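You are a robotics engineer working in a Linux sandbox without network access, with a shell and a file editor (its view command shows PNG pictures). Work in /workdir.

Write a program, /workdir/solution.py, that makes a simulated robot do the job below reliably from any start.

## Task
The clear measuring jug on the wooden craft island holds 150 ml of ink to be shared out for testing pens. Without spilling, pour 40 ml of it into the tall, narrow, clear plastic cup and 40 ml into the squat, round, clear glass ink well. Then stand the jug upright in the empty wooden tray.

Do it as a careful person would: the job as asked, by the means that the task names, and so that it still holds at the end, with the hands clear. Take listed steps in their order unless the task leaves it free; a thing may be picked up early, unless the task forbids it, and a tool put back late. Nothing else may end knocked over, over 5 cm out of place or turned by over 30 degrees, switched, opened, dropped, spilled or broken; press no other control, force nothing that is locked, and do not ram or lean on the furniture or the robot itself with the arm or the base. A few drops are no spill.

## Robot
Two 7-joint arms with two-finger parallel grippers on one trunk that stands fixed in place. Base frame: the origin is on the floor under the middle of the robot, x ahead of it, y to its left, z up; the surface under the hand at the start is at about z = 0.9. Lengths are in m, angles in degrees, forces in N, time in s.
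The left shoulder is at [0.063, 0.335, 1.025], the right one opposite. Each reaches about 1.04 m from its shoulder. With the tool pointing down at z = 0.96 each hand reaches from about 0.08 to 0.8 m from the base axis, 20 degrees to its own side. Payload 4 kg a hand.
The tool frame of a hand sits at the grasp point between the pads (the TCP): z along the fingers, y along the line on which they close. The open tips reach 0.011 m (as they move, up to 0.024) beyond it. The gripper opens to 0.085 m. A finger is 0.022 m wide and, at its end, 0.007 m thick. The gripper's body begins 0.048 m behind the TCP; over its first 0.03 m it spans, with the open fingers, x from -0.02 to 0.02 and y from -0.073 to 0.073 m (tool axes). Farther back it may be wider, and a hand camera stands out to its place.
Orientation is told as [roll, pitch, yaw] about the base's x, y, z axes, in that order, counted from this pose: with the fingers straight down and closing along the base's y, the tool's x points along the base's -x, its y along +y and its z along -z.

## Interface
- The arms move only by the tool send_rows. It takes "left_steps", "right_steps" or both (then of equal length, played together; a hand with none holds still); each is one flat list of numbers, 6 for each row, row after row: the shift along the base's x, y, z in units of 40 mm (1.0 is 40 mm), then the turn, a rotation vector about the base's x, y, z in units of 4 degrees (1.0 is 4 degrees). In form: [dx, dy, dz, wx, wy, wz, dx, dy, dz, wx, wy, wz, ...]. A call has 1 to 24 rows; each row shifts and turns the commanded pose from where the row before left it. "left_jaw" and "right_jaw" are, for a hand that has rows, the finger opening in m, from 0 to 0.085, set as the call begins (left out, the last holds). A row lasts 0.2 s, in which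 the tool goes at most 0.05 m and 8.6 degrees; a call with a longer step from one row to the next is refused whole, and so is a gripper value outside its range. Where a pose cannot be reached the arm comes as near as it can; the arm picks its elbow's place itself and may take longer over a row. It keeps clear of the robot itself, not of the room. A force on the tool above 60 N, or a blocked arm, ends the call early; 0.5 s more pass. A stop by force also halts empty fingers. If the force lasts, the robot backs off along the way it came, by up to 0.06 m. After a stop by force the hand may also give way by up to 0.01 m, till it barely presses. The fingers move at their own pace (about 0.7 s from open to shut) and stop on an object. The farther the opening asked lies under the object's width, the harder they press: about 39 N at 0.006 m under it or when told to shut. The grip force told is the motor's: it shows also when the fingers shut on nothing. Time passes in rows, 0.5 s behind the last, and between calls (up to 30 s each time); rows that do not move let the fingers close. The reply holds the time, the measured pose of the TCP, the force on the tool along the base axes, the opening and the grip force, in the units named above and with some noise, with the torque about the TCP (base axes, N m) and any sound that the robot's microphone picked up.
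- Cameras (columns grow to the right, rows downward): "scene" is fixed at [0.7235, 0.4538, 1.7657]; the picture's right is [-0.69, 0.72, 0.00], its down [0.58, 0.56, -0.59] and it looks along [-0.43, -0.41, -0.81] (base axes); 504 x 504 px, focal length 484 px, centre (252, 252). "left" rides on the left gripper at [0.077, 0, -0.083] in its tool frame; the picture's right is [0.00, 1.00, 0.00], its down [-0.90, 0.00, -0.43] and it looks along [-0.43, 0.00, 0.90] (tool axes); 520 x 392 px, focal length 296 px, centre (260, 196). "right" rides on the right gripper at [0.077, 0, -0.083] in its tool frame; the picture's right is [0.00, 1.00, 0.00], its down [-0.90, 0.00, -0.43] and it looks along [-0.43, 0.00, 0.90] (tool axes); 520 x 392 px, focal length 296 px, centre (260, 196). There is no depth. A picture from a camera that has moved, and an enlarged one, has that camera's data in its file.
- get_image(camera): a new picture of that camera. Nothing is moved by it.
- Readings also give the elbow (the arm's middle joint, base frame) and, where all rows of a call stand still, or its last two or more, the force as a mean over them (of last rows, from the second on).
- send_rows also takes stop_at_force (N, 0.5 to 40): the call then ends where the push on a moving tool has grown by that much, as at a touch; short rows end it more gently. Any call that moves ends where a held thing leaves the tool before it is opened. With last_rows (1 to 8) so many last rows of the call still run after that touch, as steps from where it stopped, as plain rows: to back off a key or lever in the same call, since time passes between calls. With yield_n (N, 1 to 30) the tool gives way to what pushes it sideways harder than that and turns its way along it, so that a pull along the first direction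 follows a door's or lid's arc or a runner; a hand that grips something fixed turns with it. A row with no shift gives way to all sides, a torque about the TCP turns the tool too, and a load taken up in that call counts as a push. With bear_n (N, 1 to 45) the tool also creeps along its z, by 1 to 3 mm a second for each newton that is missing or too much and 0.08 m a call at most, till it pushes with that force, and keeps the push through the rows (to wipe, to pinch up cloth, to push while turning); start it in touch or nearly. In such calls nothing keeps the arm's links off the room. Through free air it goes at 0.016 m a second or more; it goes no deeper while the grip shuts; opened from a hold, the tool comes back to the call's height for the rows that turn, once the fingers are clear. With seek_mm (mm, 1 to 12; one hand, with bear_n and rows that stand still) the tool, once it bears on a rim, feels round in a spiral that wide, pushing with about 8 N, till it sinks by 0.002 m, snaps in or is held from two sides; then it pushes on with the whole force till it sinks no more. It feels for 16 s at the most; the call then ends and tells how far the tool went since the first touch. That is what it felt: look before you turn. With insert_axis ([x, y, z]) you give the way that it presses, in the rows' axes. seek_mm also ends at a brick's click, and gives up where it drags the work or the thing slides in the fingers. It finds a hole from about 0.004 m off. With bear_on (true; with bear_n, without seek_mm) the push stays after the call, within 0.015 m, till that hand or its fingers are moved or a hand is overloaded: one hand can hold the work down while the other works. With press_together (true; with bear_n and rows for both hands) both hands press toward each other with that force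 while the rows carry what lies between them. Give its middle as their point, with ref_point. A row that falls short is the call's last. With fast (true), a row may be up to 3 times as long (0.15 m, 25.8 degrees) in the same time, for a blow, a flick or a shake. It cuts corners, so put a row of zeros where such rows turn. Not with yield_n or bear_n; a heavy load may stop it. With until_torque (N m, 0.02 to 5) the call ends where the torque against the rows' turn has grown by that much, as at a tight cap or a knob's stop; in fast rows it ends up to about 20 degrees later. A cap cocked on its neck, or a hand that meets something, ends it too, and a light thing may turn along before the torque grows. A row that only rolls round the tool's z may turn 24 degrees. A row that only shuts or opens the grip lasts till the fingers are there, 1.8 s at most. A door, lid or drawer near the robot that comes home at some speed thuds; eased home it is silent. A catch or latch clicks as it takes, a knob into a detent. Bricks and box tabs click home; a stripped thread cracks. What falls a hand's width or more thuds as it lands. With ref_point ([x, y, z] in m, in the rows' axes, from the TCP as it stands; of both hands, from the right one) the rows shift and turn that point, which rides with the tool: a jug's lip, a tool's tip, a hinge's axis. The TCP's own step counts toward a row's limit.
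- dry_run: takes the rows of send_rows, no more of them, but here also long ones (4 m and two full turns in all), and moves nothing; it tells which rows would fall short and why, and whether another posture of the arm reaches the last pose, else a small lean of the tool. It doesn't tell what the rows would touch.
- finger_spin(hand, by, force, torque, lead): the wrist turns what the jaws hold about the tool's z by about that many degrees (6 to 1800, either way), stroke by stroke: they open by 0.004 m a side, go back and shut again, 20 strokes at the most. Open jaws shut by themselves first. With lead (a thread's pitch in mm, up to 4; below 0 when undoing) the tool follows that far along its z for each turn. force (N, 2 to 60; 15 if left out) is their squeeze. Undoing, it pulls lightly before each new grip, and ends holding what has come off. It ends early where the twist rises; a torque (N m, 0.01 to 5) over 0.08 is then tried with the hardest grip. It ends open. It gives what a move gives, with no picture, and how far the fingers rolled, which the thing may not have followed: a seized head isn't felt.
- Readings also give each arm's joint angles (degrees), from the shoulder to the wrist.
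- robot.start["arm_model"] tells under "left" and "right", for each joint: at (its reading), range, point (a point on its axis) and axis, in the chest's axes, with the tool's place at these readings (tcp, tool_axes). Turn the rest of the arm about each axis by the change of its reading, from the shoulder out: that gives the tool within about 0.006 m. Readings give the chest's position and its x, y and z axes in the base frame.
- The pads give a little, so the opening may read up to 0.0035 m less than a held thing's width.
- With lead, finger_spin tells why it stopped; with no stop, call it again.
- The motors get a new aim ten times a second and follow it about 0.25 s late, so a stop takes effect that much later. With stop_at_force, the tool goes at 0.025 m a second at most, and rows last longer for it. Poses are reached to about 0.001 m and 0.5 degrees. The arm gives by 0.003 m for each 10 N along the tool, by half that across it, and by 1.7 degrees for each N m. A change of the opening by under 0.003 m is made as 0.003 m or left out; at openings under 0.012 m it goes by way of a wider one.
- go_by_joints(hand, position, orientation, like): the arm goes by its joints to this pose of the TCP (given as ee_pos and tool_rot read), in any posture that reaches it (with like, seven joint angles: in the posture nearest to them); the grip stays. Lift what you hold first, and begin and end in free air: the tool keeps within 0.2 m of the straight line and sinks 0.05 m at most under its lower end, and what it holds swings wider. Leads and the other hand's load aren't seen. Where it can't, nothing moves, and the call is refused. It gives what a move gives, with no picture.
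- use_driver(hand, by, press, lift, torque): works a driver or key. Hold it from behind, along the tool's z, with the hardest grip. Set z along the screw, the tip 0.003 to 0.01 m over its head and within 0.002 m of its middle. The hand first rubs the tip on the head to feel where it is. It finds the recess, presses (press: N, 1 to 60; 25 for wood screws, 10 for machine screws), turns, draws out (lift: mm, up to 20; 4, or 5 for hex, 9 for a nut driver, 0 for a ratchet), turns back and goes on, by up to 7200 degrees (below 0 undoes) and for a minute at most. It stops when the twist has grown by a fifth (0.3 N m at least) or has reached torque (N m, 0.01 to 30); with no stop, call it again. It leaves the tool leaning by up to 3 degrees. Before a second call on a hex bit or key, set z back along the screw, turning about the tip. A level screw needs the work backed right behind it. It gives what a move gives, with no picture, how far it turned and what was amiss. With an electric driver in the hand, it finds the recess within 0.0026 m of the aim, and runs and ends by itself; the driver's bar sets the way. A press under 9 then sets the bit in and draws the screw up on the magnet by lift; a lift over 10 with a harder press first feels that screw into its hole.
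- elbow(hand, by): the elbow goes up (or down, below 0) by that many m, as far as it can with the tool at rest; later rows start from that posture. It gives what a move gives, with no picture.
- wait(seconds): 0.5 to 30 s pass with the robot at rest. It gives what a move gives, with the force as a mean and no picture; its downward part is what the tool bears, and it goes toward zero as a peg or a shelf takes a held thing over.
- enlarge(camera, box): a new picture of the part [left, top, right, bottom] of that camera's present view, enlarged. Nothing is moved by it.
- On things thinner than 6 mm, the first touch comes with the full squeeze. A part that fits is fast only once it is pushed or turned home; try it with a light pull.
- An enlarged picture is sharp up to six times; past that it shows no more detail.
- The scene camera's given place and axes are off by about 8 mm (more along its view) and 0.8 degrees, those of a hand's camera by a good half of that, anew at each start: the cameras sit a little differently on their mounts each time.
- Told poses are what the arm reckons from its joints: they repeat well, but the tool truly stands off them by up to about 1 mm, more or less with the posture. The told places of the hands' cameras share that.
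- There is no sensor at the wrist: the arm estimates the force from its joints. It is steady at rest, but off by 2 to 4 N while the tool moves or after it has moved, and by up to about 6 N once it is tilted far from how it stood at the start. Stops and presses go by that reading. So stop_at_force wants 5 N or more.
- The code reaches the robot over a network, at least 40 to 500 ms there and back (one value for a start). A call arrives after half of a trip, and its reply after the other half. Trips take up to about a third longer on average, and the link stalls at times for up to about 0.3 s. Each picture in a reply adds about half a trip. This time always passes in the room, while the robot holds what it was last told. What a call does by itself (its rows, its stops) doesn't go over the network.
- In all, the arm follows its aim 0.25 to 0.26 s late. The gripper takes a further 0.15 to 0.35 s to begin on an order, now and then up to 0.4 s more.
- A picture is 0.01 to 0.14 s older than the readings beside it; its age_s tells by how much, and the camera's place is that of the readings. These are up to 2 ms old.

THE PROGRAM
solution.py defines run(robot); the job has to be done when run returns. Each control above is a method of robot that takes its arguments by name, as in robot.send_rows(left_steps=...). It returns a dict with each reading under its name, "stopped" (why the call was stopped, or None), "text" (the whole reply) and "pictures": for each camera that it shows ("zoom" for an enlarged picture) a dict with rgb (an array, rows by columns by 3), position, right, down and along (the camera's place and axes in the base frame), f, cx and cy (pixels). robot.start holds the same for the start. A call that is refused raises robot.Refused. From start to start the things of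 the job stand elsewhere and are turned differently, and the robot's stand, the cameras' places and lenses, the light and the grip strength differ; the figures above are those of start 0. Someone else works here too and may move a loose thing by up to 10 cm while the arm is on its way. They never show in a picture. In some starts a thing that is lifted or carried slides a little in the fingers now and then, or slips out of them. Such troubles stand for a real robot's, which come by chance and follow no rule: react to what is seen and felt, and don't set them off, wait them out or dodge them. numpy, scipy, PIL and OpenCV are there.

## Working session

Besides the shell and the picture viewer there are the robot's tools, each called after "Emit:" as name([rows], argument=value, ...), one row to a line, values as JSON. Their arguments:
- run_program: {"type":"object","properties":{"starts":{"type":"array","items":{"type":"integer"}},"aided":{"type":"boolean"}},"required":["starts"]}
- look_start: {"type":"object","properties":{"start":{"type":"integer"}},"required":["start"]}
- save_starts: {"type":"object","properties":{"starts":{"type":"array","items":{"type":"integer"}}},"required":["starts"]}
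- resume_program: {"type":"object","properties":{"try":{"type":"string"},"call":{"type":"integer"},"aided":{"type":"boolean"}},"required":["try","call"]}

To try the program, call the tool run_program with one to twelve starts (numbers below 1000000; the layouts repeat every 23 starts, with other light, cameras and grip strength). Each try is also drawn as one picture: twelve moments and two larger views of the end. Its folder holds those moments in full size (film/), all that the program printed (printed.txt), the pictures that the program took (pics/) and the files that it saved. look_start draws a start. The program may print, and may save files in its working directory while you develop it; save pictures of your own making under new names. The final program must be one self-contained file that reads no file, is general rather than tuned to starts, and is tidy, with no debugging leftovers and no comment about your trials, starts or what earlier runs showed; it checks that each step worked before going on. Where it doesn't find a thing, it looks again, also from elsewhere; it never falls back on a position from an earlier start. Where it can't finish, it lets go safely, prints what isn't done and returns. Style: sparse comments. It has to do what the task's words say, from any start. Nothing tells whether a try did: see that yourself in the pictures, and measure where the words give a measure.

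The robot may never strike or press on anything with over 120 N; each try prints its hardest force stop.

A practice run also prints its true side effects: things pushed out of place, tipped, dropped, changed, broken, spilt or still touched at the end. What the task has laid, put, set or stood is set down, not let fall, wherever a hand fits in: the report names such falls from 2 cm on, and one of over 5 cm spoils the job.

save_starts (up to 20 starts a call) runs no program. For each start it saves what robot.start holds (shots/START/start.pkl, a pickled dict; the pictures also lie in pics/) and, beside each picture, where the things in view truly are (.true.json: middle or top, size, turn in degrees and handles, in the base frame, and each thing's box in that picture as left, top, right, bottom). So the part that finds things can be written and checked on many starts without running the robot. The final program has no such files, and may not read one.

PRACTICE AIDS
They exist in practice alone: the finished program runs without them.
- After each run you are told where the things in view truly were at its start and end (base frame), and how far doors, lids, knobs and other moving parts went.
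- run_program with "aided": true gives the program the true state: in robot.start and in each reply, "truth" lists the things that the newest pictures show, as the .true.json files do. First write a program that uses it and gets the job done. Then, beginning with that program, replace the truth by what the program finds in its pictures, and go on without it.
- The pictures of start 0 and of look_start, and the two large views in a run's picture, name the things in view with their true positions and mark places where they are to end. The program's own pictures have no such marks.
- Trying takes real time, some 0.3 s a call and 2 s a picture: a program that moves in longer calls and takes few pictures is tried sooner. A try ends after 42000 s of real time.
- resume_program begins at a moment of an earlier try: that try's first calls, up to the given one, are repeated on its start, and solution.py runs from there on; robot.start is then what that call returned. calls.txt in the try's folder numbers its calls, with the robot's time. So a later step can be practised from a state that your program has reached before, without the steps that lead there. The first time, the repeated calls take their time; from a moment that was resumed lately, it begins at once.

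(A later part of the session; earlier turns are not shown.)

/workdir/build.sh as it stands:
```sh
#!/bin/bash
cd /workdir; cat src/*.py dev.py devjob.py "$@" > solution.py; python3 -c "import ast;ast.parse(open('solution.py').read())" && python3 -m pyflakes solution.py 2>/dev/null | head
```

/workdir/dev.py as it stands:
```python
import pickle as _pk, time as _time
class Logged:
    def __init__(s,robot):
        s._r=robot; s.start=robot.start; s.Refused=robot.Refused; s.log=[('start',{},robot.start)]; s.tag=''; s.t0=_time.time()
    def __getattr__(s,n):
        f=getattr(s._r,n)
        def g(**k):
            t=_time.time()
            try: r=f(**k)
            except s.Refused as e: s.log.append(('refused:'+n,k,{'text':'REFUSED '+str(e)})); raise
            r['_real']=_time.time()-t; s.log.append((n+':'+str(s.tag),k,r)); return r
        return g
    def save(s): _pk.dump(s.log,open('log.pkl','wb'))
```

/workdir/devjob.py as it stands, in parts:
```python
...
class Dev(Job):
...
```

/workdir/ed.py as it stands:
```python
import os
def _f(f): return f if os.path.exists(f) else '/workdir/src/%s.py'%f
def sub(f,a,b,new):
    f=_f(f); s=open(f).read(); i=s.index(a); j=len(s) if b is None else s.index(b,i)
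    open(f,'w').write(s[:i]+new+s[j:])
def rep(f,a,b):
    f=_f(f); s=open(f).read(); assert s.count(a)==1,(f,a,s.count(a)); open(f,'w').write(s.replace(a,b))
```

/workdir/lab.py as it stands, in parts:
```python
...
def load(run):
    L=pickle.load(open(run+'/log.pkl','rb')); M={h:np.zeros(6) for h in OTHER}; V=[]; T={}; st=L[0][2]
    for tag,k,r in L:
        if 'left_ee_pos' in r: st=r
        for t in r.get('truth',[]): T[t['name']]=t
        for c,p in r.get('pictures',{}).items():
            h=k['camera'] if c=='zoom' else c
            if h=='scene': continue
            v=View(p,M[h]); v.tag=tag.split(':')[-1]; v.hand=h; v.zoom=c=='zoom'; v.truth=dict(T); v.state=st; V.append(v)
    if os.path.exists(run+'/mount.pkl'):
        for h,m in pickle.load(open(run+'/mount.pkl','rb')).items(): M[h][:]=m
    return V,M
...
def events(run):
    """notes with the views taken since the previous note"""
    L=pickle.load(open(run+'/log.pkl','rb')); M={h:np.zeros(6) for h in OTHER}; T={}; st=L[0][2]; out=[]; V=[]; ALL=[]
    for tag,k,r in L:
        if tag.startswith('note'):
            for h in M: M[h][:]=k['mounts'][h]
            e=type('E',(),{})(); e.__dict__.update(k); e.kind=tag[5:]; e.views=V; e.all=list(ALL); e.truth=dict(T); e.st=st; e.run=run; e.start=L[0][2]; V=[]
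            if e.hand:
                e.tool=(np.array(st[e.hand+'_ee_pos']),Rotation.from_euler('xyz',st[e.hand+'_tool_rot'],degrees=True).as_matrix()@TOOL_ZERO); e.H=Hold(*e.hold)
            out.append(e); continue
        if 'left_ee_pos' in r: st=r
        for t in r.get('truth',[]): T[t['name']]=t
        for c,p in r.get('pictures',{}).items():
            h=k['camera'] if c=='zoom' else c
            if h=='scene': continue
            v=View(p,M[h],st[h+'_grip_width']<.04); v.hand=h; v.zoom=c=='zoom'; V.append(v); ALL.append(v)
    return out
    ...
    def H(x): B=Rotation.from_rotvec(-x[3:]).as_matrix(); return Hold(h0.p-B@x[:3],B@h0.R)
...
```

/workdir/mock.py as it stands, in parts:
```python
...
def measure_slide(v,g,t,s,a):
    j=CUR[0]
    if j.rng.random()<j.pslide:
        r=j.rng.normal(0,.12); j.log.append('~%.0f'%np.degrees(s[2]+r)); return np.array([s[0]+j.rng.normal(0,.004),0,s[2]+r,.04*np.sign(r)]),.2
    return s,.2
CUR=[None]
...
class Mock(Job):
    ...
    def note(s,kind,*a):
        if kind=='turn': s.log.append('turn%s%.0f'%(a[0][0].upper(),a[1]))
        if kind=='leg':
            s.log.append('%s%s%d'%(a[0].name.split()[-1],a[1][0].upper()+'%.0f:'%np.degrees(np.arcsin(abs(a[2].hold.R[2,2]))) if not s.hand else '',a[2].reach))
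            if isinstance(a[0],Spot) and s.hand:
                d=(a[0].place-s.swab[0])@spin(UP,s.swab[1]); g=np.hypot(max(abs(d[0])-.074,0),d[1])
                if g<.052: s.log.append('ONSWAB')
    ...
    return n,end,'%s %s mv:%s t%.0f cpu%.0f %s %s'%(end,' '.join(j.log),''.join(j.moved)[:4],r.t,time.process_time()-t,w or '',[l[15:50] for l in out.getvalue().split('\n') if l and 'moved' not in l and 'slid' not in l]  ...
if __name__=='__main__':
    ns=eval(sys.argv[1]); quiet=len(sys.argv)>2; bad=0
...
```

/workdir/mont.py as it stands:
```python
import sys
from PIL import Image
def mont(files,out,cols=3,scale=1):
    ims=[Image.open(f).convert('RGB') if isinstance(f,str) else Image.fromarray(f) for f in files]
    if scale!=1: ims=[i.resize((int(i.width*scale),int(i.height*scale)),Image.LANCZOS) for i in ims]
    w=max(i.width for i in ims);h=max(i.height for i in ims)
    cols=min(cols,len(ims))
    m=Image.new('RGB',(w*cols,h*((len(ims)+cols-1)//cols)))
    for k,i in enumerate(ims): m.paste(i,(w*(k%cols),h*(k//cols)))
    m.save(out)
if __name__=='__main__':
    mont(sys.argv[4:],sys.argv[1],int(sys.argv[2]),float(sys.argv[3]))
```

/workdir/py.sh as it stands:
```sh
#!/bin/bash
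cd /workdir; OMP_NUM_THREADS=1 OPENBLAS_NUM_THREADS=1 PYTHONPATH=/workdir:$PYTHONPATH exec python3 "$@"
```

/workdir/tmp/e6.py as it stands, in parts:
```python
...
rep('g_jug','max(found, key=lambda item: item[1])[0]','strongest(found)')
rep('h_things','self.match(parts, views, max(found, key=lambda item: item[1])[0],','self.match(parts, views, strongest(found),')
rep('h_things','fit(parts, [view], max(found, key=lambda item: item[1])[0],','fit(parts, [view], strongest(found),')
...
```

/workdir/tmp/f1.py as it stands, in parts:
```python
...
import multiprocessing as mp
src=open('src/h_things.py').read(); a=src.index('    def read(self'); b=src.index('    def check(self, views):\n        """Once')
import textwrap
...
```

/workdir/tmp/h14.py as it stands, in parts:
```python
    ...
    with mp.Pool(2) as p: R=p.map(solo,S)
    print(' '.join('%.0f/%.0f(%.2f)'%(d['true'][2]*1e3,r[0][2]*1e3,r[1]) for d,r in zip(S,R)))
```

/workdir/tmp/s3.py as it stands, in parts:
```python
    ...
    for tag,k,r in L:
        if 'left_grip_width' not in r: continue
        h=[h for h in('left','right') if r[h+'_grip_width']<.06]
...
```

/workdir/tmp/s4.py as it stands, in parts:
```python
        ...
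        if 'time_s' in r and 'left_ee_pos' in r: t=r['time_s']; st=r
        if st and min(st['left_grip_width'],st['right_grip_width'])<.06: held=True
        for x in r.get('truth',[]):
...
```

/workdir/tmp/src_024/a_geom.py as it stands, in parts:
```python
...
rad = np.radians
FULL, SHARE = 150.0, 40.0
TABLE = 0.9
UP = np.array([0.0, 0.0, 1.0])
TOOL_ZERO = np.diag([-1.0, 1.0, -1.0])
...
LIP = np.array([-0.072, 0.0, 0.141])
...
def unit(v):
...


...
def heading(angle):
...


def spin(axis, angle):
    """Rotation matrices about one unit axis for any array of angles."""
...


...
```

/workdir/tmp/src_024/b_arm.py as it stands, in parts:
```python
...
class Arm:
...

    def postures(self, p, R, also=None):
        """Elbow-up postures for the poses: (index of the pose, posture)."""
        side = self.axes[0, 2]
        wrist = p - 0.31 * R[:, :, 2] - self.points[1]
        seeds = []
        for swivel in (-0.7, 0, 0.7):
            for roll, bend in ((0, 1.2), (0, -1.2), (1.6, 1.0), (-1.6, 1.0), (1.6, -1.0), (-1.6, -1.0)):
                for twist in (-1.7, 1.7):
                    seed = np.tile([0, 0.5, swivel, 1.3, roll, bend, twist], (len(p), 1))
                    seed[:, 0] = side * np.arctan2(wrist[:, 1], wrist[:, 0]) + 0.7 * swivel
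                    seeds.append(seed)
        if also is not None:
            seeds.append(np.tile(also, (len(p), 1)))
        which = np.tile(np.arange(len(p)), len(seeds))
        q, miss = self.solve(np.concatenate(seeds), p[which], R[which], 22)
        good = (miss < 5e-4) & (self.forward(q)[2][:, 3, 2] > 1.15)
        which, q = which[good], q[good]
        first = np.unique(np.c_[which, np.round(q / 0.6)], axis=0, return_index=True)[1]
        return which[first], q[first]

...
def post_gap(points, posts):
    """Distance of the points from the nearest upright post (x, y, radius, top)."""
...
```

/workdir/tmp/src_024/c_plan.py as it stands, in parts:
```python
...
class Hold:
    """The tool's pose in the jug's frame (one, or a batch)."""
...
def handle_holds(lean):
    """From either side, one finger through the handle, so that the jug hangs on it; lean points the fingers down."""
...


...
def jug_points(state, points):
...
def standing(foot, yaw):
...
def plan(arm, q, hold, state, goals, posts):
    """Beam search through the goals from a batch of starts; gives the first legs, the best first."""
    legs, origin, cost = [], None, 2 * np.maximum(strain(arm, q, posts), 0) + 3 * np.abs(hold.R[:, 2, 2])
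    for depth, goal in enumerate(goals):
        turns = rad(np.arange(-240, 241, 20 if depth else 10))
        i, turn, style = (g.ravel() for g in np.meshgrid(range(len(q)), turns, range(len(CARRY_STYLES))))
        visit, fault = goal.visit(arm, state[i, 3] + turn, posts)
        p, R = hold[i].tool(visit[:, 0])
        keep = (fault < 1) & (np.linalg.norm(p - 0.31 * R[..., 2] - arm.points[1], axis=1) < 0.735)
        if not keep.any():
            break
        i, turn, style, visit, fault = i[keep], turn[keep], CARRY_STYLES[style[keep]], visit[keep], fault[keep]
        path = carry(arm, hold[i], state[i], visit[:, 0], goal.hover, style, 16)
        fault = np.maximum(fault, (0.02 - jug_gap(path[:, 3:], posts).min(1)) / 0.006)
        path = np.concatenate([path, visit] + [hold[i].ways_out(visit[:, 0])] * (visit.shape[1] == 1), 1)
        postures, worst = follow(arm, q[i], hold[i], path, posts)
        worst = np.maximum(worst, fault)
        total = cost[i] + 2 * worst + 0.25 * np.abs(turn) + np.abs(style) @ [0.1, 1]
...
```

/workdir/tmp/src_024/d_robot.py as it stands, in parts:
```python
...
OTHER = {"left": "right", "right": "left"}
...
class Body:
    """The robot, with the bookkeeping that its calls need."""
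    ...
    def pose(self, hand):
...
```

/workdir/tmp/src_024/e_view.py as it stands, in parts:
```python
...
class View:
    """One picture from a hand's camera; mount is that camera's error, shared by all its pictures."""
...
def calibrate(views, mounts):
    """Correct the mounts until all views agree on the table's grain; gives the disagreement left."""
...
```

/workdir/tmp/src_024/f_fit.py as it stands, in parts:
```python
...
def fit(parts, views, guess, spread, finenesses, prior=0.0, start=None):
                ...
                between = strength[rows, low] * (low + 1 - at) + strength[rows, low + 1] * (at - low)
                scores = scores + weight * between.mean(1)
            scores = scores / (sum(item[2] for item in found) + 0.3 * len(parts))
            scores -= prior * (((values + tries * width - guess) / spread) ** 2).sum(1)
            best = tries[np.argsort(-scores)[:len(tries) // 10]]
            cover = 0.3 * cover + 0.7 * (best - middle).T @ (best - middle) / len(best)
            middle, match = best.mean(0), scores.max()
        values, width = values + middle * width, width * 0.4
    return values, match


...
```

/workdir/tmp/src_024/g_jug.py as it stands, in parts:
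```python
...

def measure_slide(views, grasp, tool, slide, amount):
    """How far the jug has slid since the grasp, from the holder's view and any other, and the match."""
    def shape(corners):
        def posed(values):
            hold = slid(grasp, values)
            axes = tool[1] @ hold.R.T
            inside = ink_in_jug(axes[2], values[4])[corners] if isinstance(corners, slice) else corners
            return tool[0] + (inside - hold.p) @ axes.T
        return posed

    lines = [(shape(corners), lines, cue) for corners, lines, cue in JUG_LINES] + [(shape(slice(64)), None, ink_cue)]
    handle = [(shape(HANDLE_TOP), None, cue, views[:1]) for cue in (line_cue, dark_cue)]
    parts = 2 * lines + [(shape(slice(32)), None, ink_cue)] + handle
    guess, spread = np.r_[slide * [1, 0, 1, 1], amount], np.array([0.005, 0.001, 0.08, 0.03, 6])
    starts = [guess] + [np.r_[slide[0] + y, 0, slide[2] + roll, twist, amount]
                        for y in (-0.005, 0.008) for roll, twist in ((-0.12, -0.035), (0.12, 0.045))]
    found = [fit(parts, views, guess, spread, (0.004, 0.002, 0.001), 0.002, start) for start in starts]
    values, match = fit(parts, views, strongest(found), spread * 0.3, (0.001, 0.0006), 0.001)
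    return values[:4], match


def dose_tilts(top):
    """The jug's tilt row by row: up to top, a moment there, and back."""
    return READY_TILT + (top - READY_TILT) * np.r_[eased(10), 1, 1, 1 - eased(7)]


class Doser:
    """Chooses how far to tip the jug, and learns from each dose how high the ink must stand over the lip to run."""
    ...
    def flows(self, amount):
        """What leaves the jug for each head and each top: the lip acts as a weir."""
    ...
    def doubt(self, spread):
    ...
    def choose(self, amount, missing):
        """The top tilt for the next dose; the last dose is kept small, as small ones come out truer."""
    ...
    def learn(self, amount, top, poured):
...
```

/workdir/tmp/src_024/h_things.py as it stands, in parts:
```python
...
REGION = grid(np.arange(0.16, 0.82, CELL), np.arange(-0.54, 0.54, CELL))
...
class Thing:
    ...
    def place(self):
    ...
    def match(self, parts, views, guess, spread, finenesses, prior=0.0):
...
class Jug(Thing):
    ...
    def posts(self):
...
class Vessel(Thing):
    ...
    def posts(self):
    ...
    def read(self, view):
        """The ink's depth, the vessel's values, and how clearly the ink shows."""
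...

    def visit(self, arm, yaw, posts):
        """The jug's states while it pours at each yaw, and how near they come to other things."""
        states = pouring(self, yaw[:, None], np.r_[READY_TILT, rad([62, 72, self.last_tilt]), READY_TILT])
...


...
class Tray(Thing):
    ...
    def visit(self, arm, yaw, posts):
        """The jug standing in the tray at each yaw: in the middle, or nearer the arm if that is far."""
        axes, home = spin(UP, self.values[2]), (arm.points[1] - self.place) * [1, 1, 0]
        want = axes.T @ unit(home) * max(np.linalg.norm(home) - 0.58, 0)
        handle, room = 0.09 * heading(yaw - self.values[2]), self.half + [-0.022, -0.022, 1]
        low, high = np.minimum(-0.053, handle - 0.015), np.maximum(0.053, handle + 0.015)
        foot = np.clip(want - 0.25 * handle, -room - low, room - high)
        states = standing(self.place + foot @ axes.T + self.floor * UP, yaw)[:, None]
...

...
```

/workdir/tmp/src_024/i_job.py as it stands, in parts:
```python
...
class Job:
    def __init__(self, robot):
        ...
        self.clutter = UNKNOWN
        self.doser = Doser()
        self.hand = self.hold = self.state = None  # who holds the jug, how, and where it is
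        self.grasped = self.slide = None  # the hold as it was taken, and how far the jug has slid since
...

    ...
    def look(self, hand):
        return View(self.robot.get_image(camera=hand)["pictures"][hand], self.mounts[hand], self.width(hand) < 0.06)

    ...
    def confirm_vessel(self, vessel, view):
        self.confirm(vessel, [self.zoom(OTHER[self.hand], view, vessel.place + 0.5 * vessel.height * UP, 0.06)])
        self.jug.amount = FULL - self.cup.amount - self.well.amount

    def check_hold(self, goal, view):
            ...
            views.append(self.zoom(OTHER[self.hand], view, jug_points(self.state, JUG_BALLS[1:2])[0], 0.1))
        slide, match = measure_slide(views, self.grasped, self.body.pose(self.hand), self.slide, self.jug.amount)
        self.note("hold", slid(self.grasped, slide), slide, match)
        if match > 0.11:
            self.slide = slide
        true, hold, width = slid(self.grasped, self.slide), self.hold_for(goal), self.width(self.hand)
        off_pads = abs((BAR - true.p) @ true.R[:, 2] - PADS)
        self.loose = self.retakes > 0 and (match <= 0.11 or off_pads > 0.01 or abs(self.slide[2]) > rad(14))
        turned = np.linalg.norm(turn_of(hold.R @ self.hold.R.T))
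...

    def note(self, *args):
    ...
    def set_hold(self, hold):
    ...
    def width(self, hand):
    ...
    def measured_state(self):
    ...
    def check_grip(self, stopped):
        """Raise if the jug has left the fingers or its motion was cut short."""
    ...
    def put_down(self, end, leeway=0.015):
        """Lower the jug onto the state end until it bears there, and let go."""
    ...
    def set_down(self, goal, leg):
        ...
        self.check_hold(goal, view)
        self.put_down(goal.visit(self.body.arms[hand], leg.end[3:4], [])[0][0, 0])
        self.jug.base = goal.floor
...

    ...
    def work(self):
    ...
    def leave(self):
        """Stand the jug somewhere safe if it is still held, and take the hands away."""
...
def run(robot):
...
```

```bash
cd /workdir && sed -n 40,70p lab.py; cat > tmp/v30.py <<'EOF'
from lab import *
import multiprocessing as mp, inspect
src=open('src/g_jug.py').read(); i=src.index('def measure_slide'); j=src.index('def dose_tilts')
exec(src[i:j].replace('return values[:4], match','return values, match'))
def one(run):
    out=[]; n=0
    for kind,rec,V,T,st in EV(run):
        if kind=='hold' and rec['amount']==150 and rec['state'][4]>.5 and n<2:
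            n+=1; h=rec['hand']; views=[v for v in V if v.hand==h and not v.zoom][-1:]+[v for v in V if v.hand!=h and v.zoom][-1:]
            tool=np.array(st[h+'_ee_pos']),Rotation.from_euler('xyz',st[h+'_tool_rot'],degrees=True).as_matrix()@TOOL_ZERO
            out.append(' '.join('%.0f(%.2f)'%(r[0][4],r[1]) for r in [measure_slide(views,Hold(*rec['grasped']),tool,rec['slide'],a) for a in (150,130,170)]))
        if kind=='dose': out.append('dose %.1f'%rec['now']); break
    return run[-4:]+' '+' | '.join(out)
def EV(run):
    L=pickle.load(open(run+'/log.pkl','rb')); M={h:np.zeros(6) for h in OTHER}; st=L[0][2]; V=[]
    for tag,k,r in L:
        if tag.startswith('note:'):
            for h in M: M[h][:]=k['mounts'][h]
            yield tag[5:],k,V,None,st; V=[]; continue
        if 'left_ee_pos' in r: st=r
        if tag.startswith(('get_image','enlarge')):
            h=k['camera']; c='zoom' if tag.startswith('enl') else h
            v=View(r['pictures'][c],M[h],c!='zoom' and st[h+'_grip_width']<.06); v.hand=h; v.zoom=c=='zoom'; V.append(v)
if __name__=='__main__':
    with mp.Pool(2) as p:
        for t in p.imap(one,sorted(glob.glob('runs/024_*'))): print(t,flush=True)
EOF
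./py.sh tmp/v30.py
```

```text
    for tag,k,r in L:
        if tag.startswith('note'):
            for h in M: M[h][:]=k['mounts'][h]
            e=type('E',(),{})(); e.__dict__.update(k); e.kind=tag[5:]; e.views=V; e.all=list(ALL); e.truth=dict(T); e.st=st; e.run=run; e.start=L[0][2]; V=[]
            if e.hand:
                e.tool=(np.array(st[e.hand+'_ee_pos']),Rotation.from_euler('xyz',st[e.hand+'_tool_rot'],degrees=True).as_matrix()@TOOL_ZERO); e.H=Hold(*e.hold)
            out.append(e); continue
        if 'left_ee_pos' in r: st=r
        for t in r.get('truth',[]): T[t['name']]=t
        for c,p in r.get('pictures',{}).items():
            h=k['camera'] if c=='zoom' else c
            if h=='scene': continue
            v=View(p,M[h],st[h+'_grip_width']<.04); v.hand=h; v.zoom=c=='zoom'; V.append(v); ALL.append(v)
    return out
def drawjug(v,tool,h,a,k=1):
    A=tool[1]@h.R.T; im=None
    for cc,l,_ in JUG_LINES+[(HANDLE_TOP,None,0),(HANDLE_BAR,None,0),(ink_in_jug(A[2],a),None,0)]: im=draw(v,tool[0]+(cc-h.p)@A.T,l,im,k=k,col=(0,255,0))
    return im
def nominal(e):
    k=int(e.H.R[0,1]*HOLDS.R[0,0,1]<0); n=int(e.run.split('start')[-1]); p=GRIP.copy()
    if '012_' in e.run: p[2]=.118 if n%2 else .127
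    return Hold(p,HOLDS.R[k])
def holderr(e,h):
    p,R=e.tool; A=R@h.R.T; j=e.truth['measuring jug']
    c=p+A@(np.array([.0135,0,.0725])-h.p)-j['centre']; g=p+A@(np.array([.0935,0,.08])-h.p)-j['handles'][0]
    return np.r_[c@A*1000,g@A*1000,np.degrees(np.arccos(A[2,2]))-j['tilt']]
def truehold(e):
    h0=nominal(e)
    def H(x): B=Rotation.from_rotvec(-x[3:]).as_matrix(); return Hold(h0.p-B@x[:3],B@h0.R)
    r=least_squares(lambda x:np.r_[holderr(e,H(x)),x[:3]*[200,500,30],x[3:]*3],np.zeros(6)); return H(r.x),np.r_[r.x[:3]*1000,np.degrees(r.x[3:])]
def cached(f):
1024 159(0.22) 128(0.18) 160(0.22) | 160(0.19) 133(0.16) 164(0.19) | dose 24.3
1036 154(0.23) 152(0.22) 155(0.22) | 153(0.24) 152(0.24) 154(0.24) | dose 22.2
1037 163(0.19) 130(0.15) 164(0.19) | 162(0.18) 160(0.17) 164(0.18) | dose 22.6
1039 150(0.22) 146(0.20) 157(0.21) | 152(0.23) 149(0.23) 155(0.23) | dose 21.1
1042 153(0.21) 142(0.20) 154(0.20) | 150(0.18) 149(0.18) 153(0.18) | dose 22.3
1043 152(0.20) 150(0.20) 155(0.20) | 157(0.23) 155(0.22) 158(0.22) | dose 20.6
1047 153(0.27) 151(0.26) 154(0.27) | 158(0.25) 156(0.25) 159(0.25) | dose 22.9
1048 153(0.25) 150(0.25) 157(0.24) | 149(0.25) 147(0.26) 151(0.24) | dose 20.2
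1049 157(0.17) 154(0.15) 160(0.17) | 149(0.22) 149(0.21) 150(0.21) | dose 17.6
1052 157(0.23) 156(0.23) 160(0.23) | 157(0.27) 157(0.26) 158(0.27) | dose 23.3
1053 157(0.20) 147(0.17) 159(0.20) | 156(0.20) 153(0.20) 157(0.20) | dose 24.4
1054 147(0.19) 145(0.19) 165(0.17) | 151(0.24) 149(0.24) 153(0.23) | dose 20.0
```

```bash
cd /workdir && cat > tmp/e34.py <<'EOF'
from ed import *
rep('g_jug','''    """How far the jug has slid since the grasp, from the holder's view and any other, and the match."""''',
'''    """From the holder's view and any other: how far the jug has slid since the grasp, what it holds, and the match."""''')
rep('g_jug','return values[:4], match','return values[:4], values[4], match')
rep('i_job','''        slide, match = measure_slide(views, self.grasped, self.body.pose(self.hand), self.slide, self.jug.amount)
''','''        slide, held, match = measure_slide(views, self.grasped, self.body.pose(self.hand), self.slide, self.jug.amount)
''')
rep('i_job','''            self.slide = slide
        true,''','''            self.slide = slide
            if goal is self.cup and not goal.doses and abs(held - self.full) > 18:  # it is not filled as told
                self.full = self.jug.amount = held
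        true,''')
rep('i_job','self.jug.amount = FULL - self.cup.amount','self.jug.amount = self.full - self.cup.amount')
rep('i_job','''        self.doser = Doser()
        self.hand =''','''        self.full, self.doser = FULL, Doser()
        self.hand =''')
rep('mock.py','''.04*np.sign(r)]),.2
    return s,.2''','''.04*np.sign(r)]),a,.2
    return s,a,.2''')
# tray: in the middle unless the wrist cannot get there
rep('c_plan','goal.visit(arm, state[i, 3] + turn, posts)','goal.visit(arm, hold[i], state[i, 3] + turn, posts)')
s=open('src/h_things.py').read().replace('def visit(self, arm, yaw, posts)','def visit(self, arm, hold, yaw, posts)'); open('src/h_things.py','w').write(s)
rep('h_things','''in the middle, or nearer the arm if that is far."""
        axes, home = spin(UP, self.values[2]), (arm.points[1] - self.place) * [1, 1, 0]
        want = axes.T @ unit(home) * max(np.linalg.norm(home) - 0.58, 0)
''','''in the middle, or nearer the arm if that is too far."""
        axes, home = spin(UP, self.values[2]), arm.homeward(*hold.tool(standing(self.place, yaw)))
        want = unit(home) * [1, 1, 0] @ axes * np.maximum(np.linalg.norm(home, axis=1, keepdims=True) - 0.68, 0)
''')
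rep('h_things','foot = np.clip(want - 0.25 * handle,','foot = np.clip(want - 0.15 * handle,')
rep('c_plan','''        p, R = hold[i].tool(visit[:, 0])
        keep = (fault < 1) & (np.linalg.norm(p - 0.31 * R[..., 2] - arm.points[1], axis=1) < 0.735)
''','''        keep = (fault < 1) & (np.linalg.norm(arm.homeward(*hold[i].tool(visit[:, 0])), axis=1) < 0.735)
''')
rep('b_arm','''    def postures(self, p, R, also=None):
        """Elbow-up postures for the poses: (index of the pose, posture)."""
        side = self.axes[0, 2]
        wrist = p - 0.31 * R[:, :, 2] - self.points[1]
''','''    def homeward(self, p, R):
        """The way from the wrist to the shoulder at the poses."""
        return self.points[1] - p + 0.31 * R[..., 2]

    def postures(self, p, R, also=None):
        """Elbow-up postures for the poses: (index of the pose, posture)."""
        side, wrist = self.axes[0, 2], -self.homeward(p, R)
''')
rep('i_job','self.put_down(goal.visit(self.body.arms[hand], leg.end[3:4], [])[0][0, 0])','self.put_down(leg.end)')
rep('mock.py','''            if isinstance(a[0],Spot) and s.hand:''','''            if a[0] is s.tray and s.hand: s.log.append('off%.0f'%(1000*np.linalg.norm(jug_points(a[2].end,np.array([[.0135,0,0]]))[0,:2]-s.tray.place[:2])))
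            if isinstance(a[0],Spot) and s.hand:''')
EOF
./py.sh tmp/e34.py; cat > tmp/d5.py <<'EOF'
from lab import *
rng=np.random.default_rng(0); S=Doser()
for V in (110,120,130,140,150,160,170,180,200):
    res=[]; nd=[]
    for rep in range(25):
        D=Doser(); full=150.; est=V+4+rng.normal(0,4)
        if abs(est-full)>18: full=est
        h=.0075+rng.normal(0,.0003); got=[]; true=V; n=0
        for ves in range(2):
            a=0; ta=0; d=0; D.doubt(.0003)
            while a<37.5:
                D.doubt(.0001)
                if d>(8 if a else 2): ta=-ta; break
                held=full-sum(got)-a; top=D.choose(held,40-a); d+=1; n+=1
                f=S.flows(true)[np.searchsorted(S.heads,h+rng.normal(0,.0002)),np.searchsorted(S.tops,top)]; true-=f; ta+=f
                new=ta+rng.normal(0,.4) if ta>3 else 0; D.learn(held,top,new-a); a=new
            got.append(a); res.append(ta)
        nd.append(n)
    res=np.array(res); print(V,'min %.1f max %.1f mean %.1f doses %.1f max %d'%(res.min(),res.max(),res.mean(),np.mean(nd),max(nd)),(res<=0).sum())
EOF
./py.sh tmp/d5.py;  timeout 400 ./py.sh mock.py "range(23)" 2>&1 | cut -c1-120
```

```text
110 min 38.1 max 41.5 mean 39.3 doses 6.0 max 7 0
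120 min 38.3 max 42.3 mean 39.9 doses 6.0 max 7 0
130 min 38.1 max 41.2 mean 39.3 doses 6.1 max 7 0
140 min 37.8 max 41.4 mean 39.6 doses 6.0 max 6 0
150 min 38.3 max 42.5 mean 39.9 doses 6.0 max 6 0
160 min 38.3 max 42.1 mean 40.2 doses 5.2 max 6 0
170 min 37.7 max 41.6 mean 39.8 doses 5.9 max 6 0
180 min 38.0 max 41.7 mean 39.9 doses 6.0 max 7 0
200 min 38.4 max 42.4 mean 40.0 doses 6.0 max 7 0
0 ok cupR0:2 cup3 b70 well2 b125 tray1 off0 noside  0.68 -0.22  0.55  1.62 mv: t187 cpu12  
1 ok cupL24:3 cup3 b125 well2 b125 tray1 off0  0.61 -0.31  0.43  1.27 mv: t163 cpu14  
2 ok turnL90 cupL0:3 cup3 b125 well2 b125 tray1 off0  0.87 -0.31  0.82  1.44 mv: t214 cpu28  
3 ok turnL-65 cupL0:3 cup3 b125 well2 b125 tray1 off0  0.69 -0.31  0.49  1.62 mv: t205 cpu25  
4 ok turnL-25 cupL0:3 cup3 b125 well2 b125 tray1 off0  0.59 -0.27  0.62  1.27 mv: t196 cpu17  
5 ok cupL0:3 cup3 b125 well2 b125 tray1 off0  0.86 -0.31  0.64  1.35 mv: t156 cpu9  
6 ok cupL0:1 cup1 b125 spot1 wellL24:2 well2 b140 tray1 off0  0.66 -0.28  0.8   1.71 mv: t217 cpu33  
7 ok cupR0:3 cup3 b70 well2 b70 tray1 off0 noside  0.72 -0.17  0.62  1.54 mv: t180 cpu12  
8 ok turnL-90 cupL0:3 cup3 b90 well2 b125 tray1 off0  0.89 -0.24  0.75  1.47 mv: t206 cpu30  
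9 ok cupL0:3 cup3 b125 well2 b125 tray1 off0  0.76 -0.29  0.6   1.66 mv: t156 cpu10  
10 ok turnL65 cupL0:3 cup3 b125 well2 b125 tray1 off12  0.78 -0.23  0.68  1.39 mv: t200 cpu20  
11 ok cupR0:3 cup3 b125 well2 noside well1 noside spot1 wellL0:2 well2 b125 tray1 off0  0.84 -0.21  0.5   1.71 mv: t243 
12 ok cupR0:3 cup3 b70 well2 b125 tray1 off8  0.81 -0.28  0.55  1.33 mv: t158 cpu13  
13 ok cupL0:3 cup3 b125 well2 b125 tray1 off0  0.86 -0.28  0.44  1.4  mv: t158 cpu14  
14 ok cupL0:3 cup3 b125 well2 b125 tray1 off0  0.78 -0.3   0.58  1.58 mv: t154 cpu13  
15 ok cupL0:3 cup3 b125 well2 b125 tray1 off3  0.69 -0.28  0.73  1.32 mv: t159 cpu11  
16 ok turnL90 cupL0:3 cup3 b125 well2 b125 tray1 off0  0.84 -0.21  0.77  1.51 mv: t210 cpu32  
17 ok cupL0:3 cup3 b125 well2 b125 tray1 off3  0.92 -0.25  0.53  1.58 mv: t162 cpu14  
18 ok cupL0:3 cup3 b125 well2 b125 tray1 off12  0.76 -0.21  0.99  1.61 mv: t164 cpu11  
19 ok turnL25 cupL0:3 cup3 b125 well2 b125 tray1 off0  0.92 -0.25  0.67  1.34 mv: t199 cpu30  
20 ok turnL-90 cupL0:3 cup3 b125 well2 b125 tray1 off0  0.85 -0.26  0.66  1.27 mv: t203 cpu23  
21 ok cupL0:3 cup3 b125 well2 b125 tray1 off0  0.74 -0.29  0.91  1.54 mv: t158 cpu10  
22 ok turnL90 cupL0:3 cup3 b90 well2 b125 tray1 off13  0.87 -0.15  0.51  1.44 mv: t205 cpu25  
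failed 0 of 23
```

```bash
cd /workdir && grep -H -E "from where|moved|slipped" runs/01[2-9]_*/printed.txt runs/02*/printed.txt | sed 's/runs\///; s/\/printed.txt//' | sort | uniq -c | cut -c1-130 | head -40; ls runs/022_start1024/pics | head -24 | tr '\n' ' '; cat runs/022_start1024/pics/$(ls runs/022_start1024/pics | grep json | sed -n 5p)
```

```text
      1 012_start46:the jug slipped out of the fingers; planning anew
     10 013_start232:the cup is now 0.000 m from where it was; planning anew
      1 013_start232:the cup is now 0.001 m from where it was; planning anew
      3 013_start232:the cup is now 0.007 m from where it was; planning anew
      1 013_start240:the tray is now 0.005 m from where it was; planning anew
      1 014_start263:Refused: row 1 steps farther than a row can; nothing moved
      2 015_start289:Planning anew: the jug slipped out of the fingers.
      1 015_start294:Planning anew: the cup is 0.002 m from where it was.
      1 015_start297:Planning anew: the jug slipped out of the fingers.
      1 018_start289:Planning anew: the cup is 0.001 m from where it was.
      1 018_start289:Planning anew: the ink well is 0.001 m from where it was.
      1 018_start289:Planning anew: the jug is 0.004 m from where it was.
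      1 018_start298:Planning anew: the jug is 0.011 m from where it was.
     22 022_start1019:Planning anew: the tray is 0.000 m from where it was.
      9 022_start1019:Planning anew: the tray is 0.001 m from where it was.
      1 022_start1019:Planning anew: the tray is 0.002 m from where it was.
      1 022_start1028:Planning anew: the jug is 0.001 m from where it was.
      1 022_start1028:Planning anew: the jug is 0.013 m from where it was.
      1 022_start1034:Planning anew: the jug is 0.004 m from where it was.
000_left.json 000_left.png 000_right.json 000_right.png 000_scene.json 000_scene.png 003_left.json 003_left.png 006_right.json 006_right.png 009_left.json 009_left.png 011_right.json 011_right.png 014_left.json 014_left.png 017_right.json 017_right.png 020_left.json 020_left.png 021_zoom.json 021_zoom.png 023_right.json 023_right.png {"position": [0.5825, -0.1917, 1.2546], "right": [-0.7044, -0.7098, -0.002], "down": [-0.6279, 0.6218, 0.468], "along": [-0.3309, 0.3309, -0.8838], "f": 295.5, "cx": 260.0, "cy": 196.0, "age_s": 0.022}
```

```bash
cd /workdir && cat > tmp/m9.py <<'EOF'
from lab import *
n=0
for run in sorted(glob.glob('runs/0*_start*')):
    if not os.path.exists(run+'/log.pkl'): continue
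    try: L=pickle.load(open(run+'/log.pkl','rb'))
    except Exception: continue
    T={}; held=False; t=0; any_=False
    for tag,k,r in L:
        t=r.get('time_s',t)
        if 'left_grip_width' in r and min(r['left_grip_width'],r['right_grip_width'])<.07: held=True
        for x in r.get('truth',[]):
            any_=True
            if x['name'] in T and 'centre' in x and not (held and 'jug' in x['name']):
                d=np.linalg.norm(np.subtract(x['centre'],T[x['name']]['centre']))
                if d>.008: print(run[5:],'%.0f'%t,x['name'],T[x['name']]['centre'],x['centre'],tag,[np.round(r[h+'_ee_pos'],2).tolist() for h in OTHER if h+'_ee_pos' in r])
            T[x['name']]=x
    n+=any_
print(n)
EOF
./py.sh tmp/m9.py
```

```text
Traceback (most recent call last):
  File "/workdir/tmp/m9.py", line 8, in <module>
    for tag,k,r in L:
        ^^^^^^^
ValueError: not enough values to unpack (expected 3, got 2)
```

```bash
cd /workdir && sed -i 's/    for tag,k,r in L:/    for tag,k,r in (e for e in L if len(e)==3):/' tmp/m9.py && ./py.sh tmp/m9.py | cut -c1-200
```

```text
009_start12 10 ink well [0.398, -0.036, 0.923] [0.461, 0.039, 0.923] go_by_joints: [[0.38, 0.26, 1.02], [0.35, -0.13, 1.23]]
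014_start263 142 pen cup [0.486, -0.152, 0.942] [0.456, -0.123, 0.949] send_rows: [[0.51, -0.04, 1.21], [0.35, -0.43, 1.27]]
014_start263 147 pen cup [0.456, -0.123, 0.949] [0.46, -0.128, 0.942] wait: [[0.51, -0.04, 1.21], [0.35, -0.43, 1.27]]
015_start288 269 mushroom notebook [0.52, -0.452, 0.632] [0.521, -0.453, 0.618] send_rows: [[0.37, -0.16, 1.09], [0.43, -0.32, 1.03]]
015_start288 272 mushroom notebook [0.521, -0.453, 0.618] [0.52, -0.452, 0.632] send_rows: [[0.37, -0.16, 1.09], [0.44, -0.32, 1.03]]
015_start288 272 mushroom notebook [0.52, -0.452, 0.632] [0.521, -0.453, 0.618] send_rows: [[0.37, -0.16, 1.09], [0.44, -0.32, 1.03]]
015_start288 273 mushroom notebook [0.521, -0.453, 0.618] [0.52, -0.452, 0.632] send_rows: [[0.37, -0.16, 1.09], [0.44, -0.32, 1.03]]
015_start288 273 mushroom notebook [0.52, -0.452, 0.632] [0.521, -0.453, 0.618] send_rows: [[0.37, -0.16, 1.09], [0.44, -0.32, 1.03]]
015_start289 177 moon origami pack [0.471, 0.114, 0.628] [0.471, 0.116, 0.617] send_rows: [[0.39, 0.0, 1.04], [0.28, -0.18, 1.09]]
015_start289 180 moon origami pack [0.471, 0.116, 0.617] [0.471, 0.114, 0.628] send_rows: [[0.39, 0.0, 1.03], [0.28, -0.18, 1.09]]
015_start289 180 moon origami pack [0.471, 0.114, 0.628] [0.471, 0.116, 0.617] send_rows: [[0.39, 0.0, 1.03], [0.28, -0.18, 1.09]]
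015_start289 181 moon origami pack [0.471, 0.116, 0.617] [0.471, 0.114, 0.628] send_rows: [[0.39, 0.0, 1.03], [0.28, -0.18, 1.09]]
015_start289 181 moon origami pack [0.471, 0.114, 0.628] [0.471, 0.116, 0.617] send_rows: [[0.39, 0.0, 1.03], [0.28, -0.18, 1.09]]
016_start289 150 moon origami pack [0.471, 0.114, 0.628] [0.471, 0.116, 0.617] send_rows: [[0.38, 0.02, 1.03], [0.25, -0.14, 1.09]]
016_start289 153 moon origami pack [0.471, 0.116, 0.617] [0.471, 0.114, 0.628] send_rows: [[0.38, 0.02, 1.03], [0.25, -0.14, 1.09]]
016_start289 153 moon origami pack [0.471, 0.114, 0.628] [0.471, 0.116, 0.617] send_rows: [[0.38, 0.02, 1.03], [0.25, -0.14, 1.09]]
016_start289 154 moon origami pack [0.471, 0.116, 0.617] [0.471, 0.114, 0.628] send_rows: [[0.38, 0.02, 1.03], [0.25, -0.14, 1.09]]
016_start289 154 moon origami pack [0.471, 0.114, 0.628] [0.471, 0.116, 0.617] send_rows: [[0.38, 0.02, 1.03], [0.25, -0.14, 1.09]]
016_start298 145 pen cup [0.292, 0.084, 0.942] [0.275, 0.12, 0.942] send_rows: [[0.35, 0.43, 1.27], [0.33, -0.03, 1.14]]
016_start298 145 ink well [0.455, 0.017, 0.923] [0.482, 0.023, 0.923] send_rows: [[0.35, 0.43, 1.27], [0.33, -0.03, 1.14]]
016_start298 146 pen cup [0.275, 0.12, 0.942] [0.202, 0.212, 0.027] send_rows: [[0.35, 0.43, 1.27], [0.33, -0.03, 1.14]]
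016_start298 148 pen cup [0.202, 0.212, 0.027] [0.205, 0.209, 0.02] send_rows: [[0.35, 0.43, 1.27], [0.33, -0.03, 1.21]]
017_start304 197 finished work tray [0.544, -0.215, 0.917] [0.615, -0.179, 0.917] go_by_joints: [[0.64, -0.08, 0.95], [0.55, -0.3, 1.15]]
018_start293 246 mushroom notebook [0.47, -0.402, 0.632] [0.471, -0.403, 0.618] send_rows: [[0.44, -0.26, 1.02], [0.2, -0.2, 1.09]]
018_start293 248 mushroom notebook [0.471, -0.403, 0.618] [0.47, -0.402, 0.632] send_rows: [[0.44, -0.26, 1.01], [0.2, -0.2, 1.09]]
018_start293 248 mushroom notebook [0.47, -0.402, 0.632] [0.471, -0.403, 0.618] send_rows: [[0.44, -0.26, 1.01], [0.2, -0.2, 1.09]]
018_start293 250 mushroom notebook [0.471, -0.403, 0.618] [0.47, -0.402, 0.632] send_rows: [[0.44, -0.26, 1.01], [0.2, -0.2, 1.09]]
018_start293 250 mushroom notebook [0.47, -0.402, 0.632] [0.471, -0.403, 0.618] send_rows: [[0.44, -0.26, 1.01], [0.2, -0.2, 1.09]]
018_start293 253 mushroom notebook [0.471, -0.403, 0.618] [0.47, -0.402, 0.632] send_rows: [[0.48, -0.21, 1.01], [0.2, -0.2, 1.09]]
018_start293 253 mushroom notebook [0.47, -0.402, 0.632] [0.471, -0.403, 0.618] send_rows: [[0.48, -0.21, 1.01], [0.2, -0.2, 1.09]]
018_start298 291 moon origami pack [0.421, 0.164, 0.628] [0.421, 0.166, 0.617] get_image: []
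018_start298 291 moon origami pack [0.421, 0.166, 0.617] [0.421, 0.164, 0.628] get_image: []
018_start298 291 moon origami pack [0.421, 0.164, 0.628] [0.421, 0.166, 0.617] get_image: []
018_start298 291 moon origami pack [0.421, 0.166, 0.617] [0.421, 0.164, 0.628] enlarge: []
018_start298 291 moon origami pack [0.421, 0.164, 0.628] [0.421, 0.166, 0.617] enlarge: []
018_start298 294 moon origami pack [0.421, 0.166, 0.617] [0.421, 0.164, 0.628] send_rows: [[0.22, 0.24, 1.09], [0.47, 0.21, 1.06]]
018_start298 294 moon origami pack [0.421, 0.164, 0.628] [0.421, 0.166, 0.617] send_rows: [[0.22, 0.24, 1.09], [0.47, 0.21, 1.06]]
018_start298 297 moon origami pack [0.421, 0.166, 0.617] [0.421, 0.164, 0.628] send_rows: [[0.22, 0.24, 1.09], [0.47, 0.21, 1.01]]
018_start298 297 moon origami pack [0.421, 0.164, 0.628] [0.421, 0.166, 0.617] send_rows: [[0.22, 0.24, 1.09], [0.47, 0.21, 1.01]]
018_start298 299 moon origami pack [0.421, 0.166, 0.617] [0.421, 0.164, 0.628] send_rows: [[0.22, 0.24, 1.09], [0.47, 0.21, 1.0]]
018_start298 299 moon origami pack [0.421, 0.164, 0.628] [0.421, 0.166, 0.617] send_rows: [[0.22, 0.24, 1.09], [0.47, 0.21, 1.0]]
018_start298 300 moon origami pack [0.421, 0.166, 0.617] [0.421, 0.164, 0.628] send_rows: [[0.22, 0.24, 1.09], [0.47, 0.21, 1.0]]
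018_start298 300 moon origami pack [0.421, 0.164, 0.628] [0.421, 0.166, 0.617] send_rows: [[0.22, 0.24, 1.09], [0.47, 0.21, 1.0]]
018_start298 303 moon origami pack [0.421, 0.166, 0.617] [0.421, 0.164, 0.628] send_rows: [[0.22, 0.24, 1.09], [0.49, 0.15, 1.0]]
018_start298 303 moon origami pack [0.421, 0.164, 0.628] [0.421, 0.166, 0.617] send_rows: [[0.22, 0.24, 1.09], [0.49, 0.15, 1.0]]
120
```

```bash
cd /workdir && cat > tmp/cal24.py <<'EOF'
from lab import *
import json
from PIL import Image
M={h:np.zeros(6) for h in OTHER}; V=[]
for n in '000_left 000_right 003_left 006_right 009_left 011_right 014_left 017_right'.split():
    p=json.load(open(f'runs/022_start1024/pics/{n}.json')); p['rgb']=np.array(Image.open(f'runs/022_start1024/pics/{n}.png').convert('RGB')); V.append(View(p,M[n[4:]]))
print(calibrate(V,list(M.values())))
open('tmp/probe24.py','w').write('''
def run(robot):
    r=Logged(robot); j=Dev(r); j.out=open('notes.txt','w')
    for h,m in %r.items(): j.mounts[h][:]=m
    for t,v in zip(j.things,([.5,.223,2.16],[.586,.076,rad(-16)],[.398,-.036,0],[.461,-.275,rad(-85)])): t.values=t.found=np.array(v)
    j.clutter=[(.53,-.471,.06,1.07),(.63,-.471,.045,1.07)]; j.bare=(REGION[...,0]>.24)&(REGION[...,0]<.68)
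    j.goals.pop(0); j.cup.amount=42; j.cup.depth=.035; j.cup.doses=3; j.jug.amount=108; j.hand='right'
    p,R=j.body.pose('right'); H=handle_holds(0); k=np.argmin([np.linalg.norm((p+R@H.R[k].T@(LIP-H.p[k]))[:2]-j.well.place[:2]) for k in (0,1)])
    j.grasped=H[k]; j.slide=np.zeros(4); j.gripped=j.width('right'); j.set_hold(H[k]); print(j.measured_state().round(3),j.body.state['right_elbow'])
    j.survey=lambda:None
    try:
        try: j.check_grip('blocked')
        except Again as e: print(e)
        print(j.measured_state().round(3),j.body.state['right_elbow'],j.body.state['right_joint angles'],j.body.state['text'][:300])
        try: j.work()
        except Failed as e: print('STOPPED',e)
        j.leave(); print([g.name for g in j.goals],j.well.amount)
    except Exception: print(traceback.format_exc()[-600:])
    finally: r.save()
'''%{h:m.round(5).tolist() for h,m in M.items()})
EOF
./py.sh tmp/cal24.py && ./build.sh tmp/probe24.py
```

```text
0.00020533783268864014
```

Emit:
resume_program(try="runs/022_start1024", call=74, aided=true)

```text
start 1024: the program ran to its end; ended at 280 s after 63 calls; force stops 0; side effects: none; picture: runs/025_start1024/film.png
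truly, at the start (base frame, m): measuring jug middle [0.493, 0.234, 0.972], turned 124.0 degrees; pen cup middle [0.586, 0.076, 0.942], turned -16.0 degrees; ink well middle [0.398, -0.036, 0.923], turned -133.0 degrees; finished work tray middle [0.461, -0.275, 0.917], turned -85.0 degrees; paste pump middle [0.549, -0.471, 1.044], slid to -0.0 (shut 0.0, open 0.013)
truly, at the end (base frame, m): measuring jug middle [0.472, -0.274, 0.98], turned 171.0 degrees; pen cup middle [0.586, 0.076, 0.942], turned -16.0 degrees; ink well middle [0.398, -0.036, 0.923], turned -133.0 degrees; finished work tray middle [0.461, -0.275, 0.917], turned -85.0 degrees; paste pump middle [0.549, -0.471, 1.044], slid to -0.0 (shut 0.0, open 0.013); paste dispenser middle [0.53, -0.471, 0.956], turned 90.0 degrees; wrapping cloth middle [0.56, 0.52, 0.9], its own corners [[0.399, 0.341, 0.9], [0.739, 0.359, 0.9], [0.721, 0.699, 0.9], [0.381, 0.681, 0.9]], 100% lying open; paste pot middle [0.63, -0.471, 0.923], turned 0.0 degrees
truly, parts that move: paste pump slides from 0 (shut) to 13 (open) mm: -0 at the start, -0 to -0 on the way, -0 at the end
[ 0.383 -0.055  1.037 -2.751  0.848] [0.342, -0.6361, 0.9611]
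the right arm was stopped: blocked
[ 0.382 -0.054  1.039 -2.75   0.829] [0.291, -0.6802, 1.0593] [-54.6, 86.1, -113.8, 125.7, 7.4, 42.6, 14.7] time_s: 175.3
left_ee_pos: [0.3583, 0.0693, 1.0909]
left_tool_rot: [0.0, -36.6, -100.3]
left_ft_force: [1.3, -0.1, -0.1]
left_torque: [-0.11, 0.2, -0.02]
left_grip_width: 0.0851
left_grip_force: 0.1
left_joint angles: [-44.8, 19.7, -75.8, 101.8, -17.6, 62.2, -101.1]
left_elbow: [0.1489, 0.4329, 1.42
Planning anew: no way to bring the jug to the ink well.
Planning anew: the jug has slid in the fingers.
Planning anew: no way to bring the jug to the tray.
[] 39.73269824178266
```

```bash
cd /workdir; cat > tmp/vary_move.py <<'EOF'
def vary(n):
    which={2001:'jug',2002:'jug',2003:'jug',2004:'jug',2005:'cup',2006:'cup',2007:'ink well',2008:'ink well',2009:'tray',2010:'tray'}.get(n); rng=np.random.default_rng(n); done=[]
    def shift(s,t):
        done.append(1); old=t.values
        for _ in range(500):
            t.values=old+np.r_[rng.uniform(.05,.1)*heading(rng.uniform(0,6.3))[:2],rng.normal(0,.1)]
            if .3<t.values[0]<.64 and min(post_gap(np.array([x,y,TABLE]),s.posts(but=[t]))-r for x,y,r,_ in t.posts())>.012: break
        t.found=t.values; print('shift',t.name,(t.values-old).round(3))
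    step0=Job.step
    def step(s):
        if which and not done:
            t=[t for t in s.things if t.name==which][0]
            if t is not s.jug or s.jug.faced: shift(s,t)
        step0(s)
    Dev.step=step
    swing0=Body.swing; take0=Job.take
    def take(s,hand,leg,thickness):
        line0=s.body.line
        def line(*a,**k):
            s.body.line=line0; s.look(hand); s.note('above',hand,thickness); return line0(*a,**k)
        s.body.line=line
        try: take0(s,hand,leg,thickness)
        finally: s.body.line=line0
    Dev.take=take
EOF
./build.sh tmp/vary_move.py
```

```text
(no output)
```

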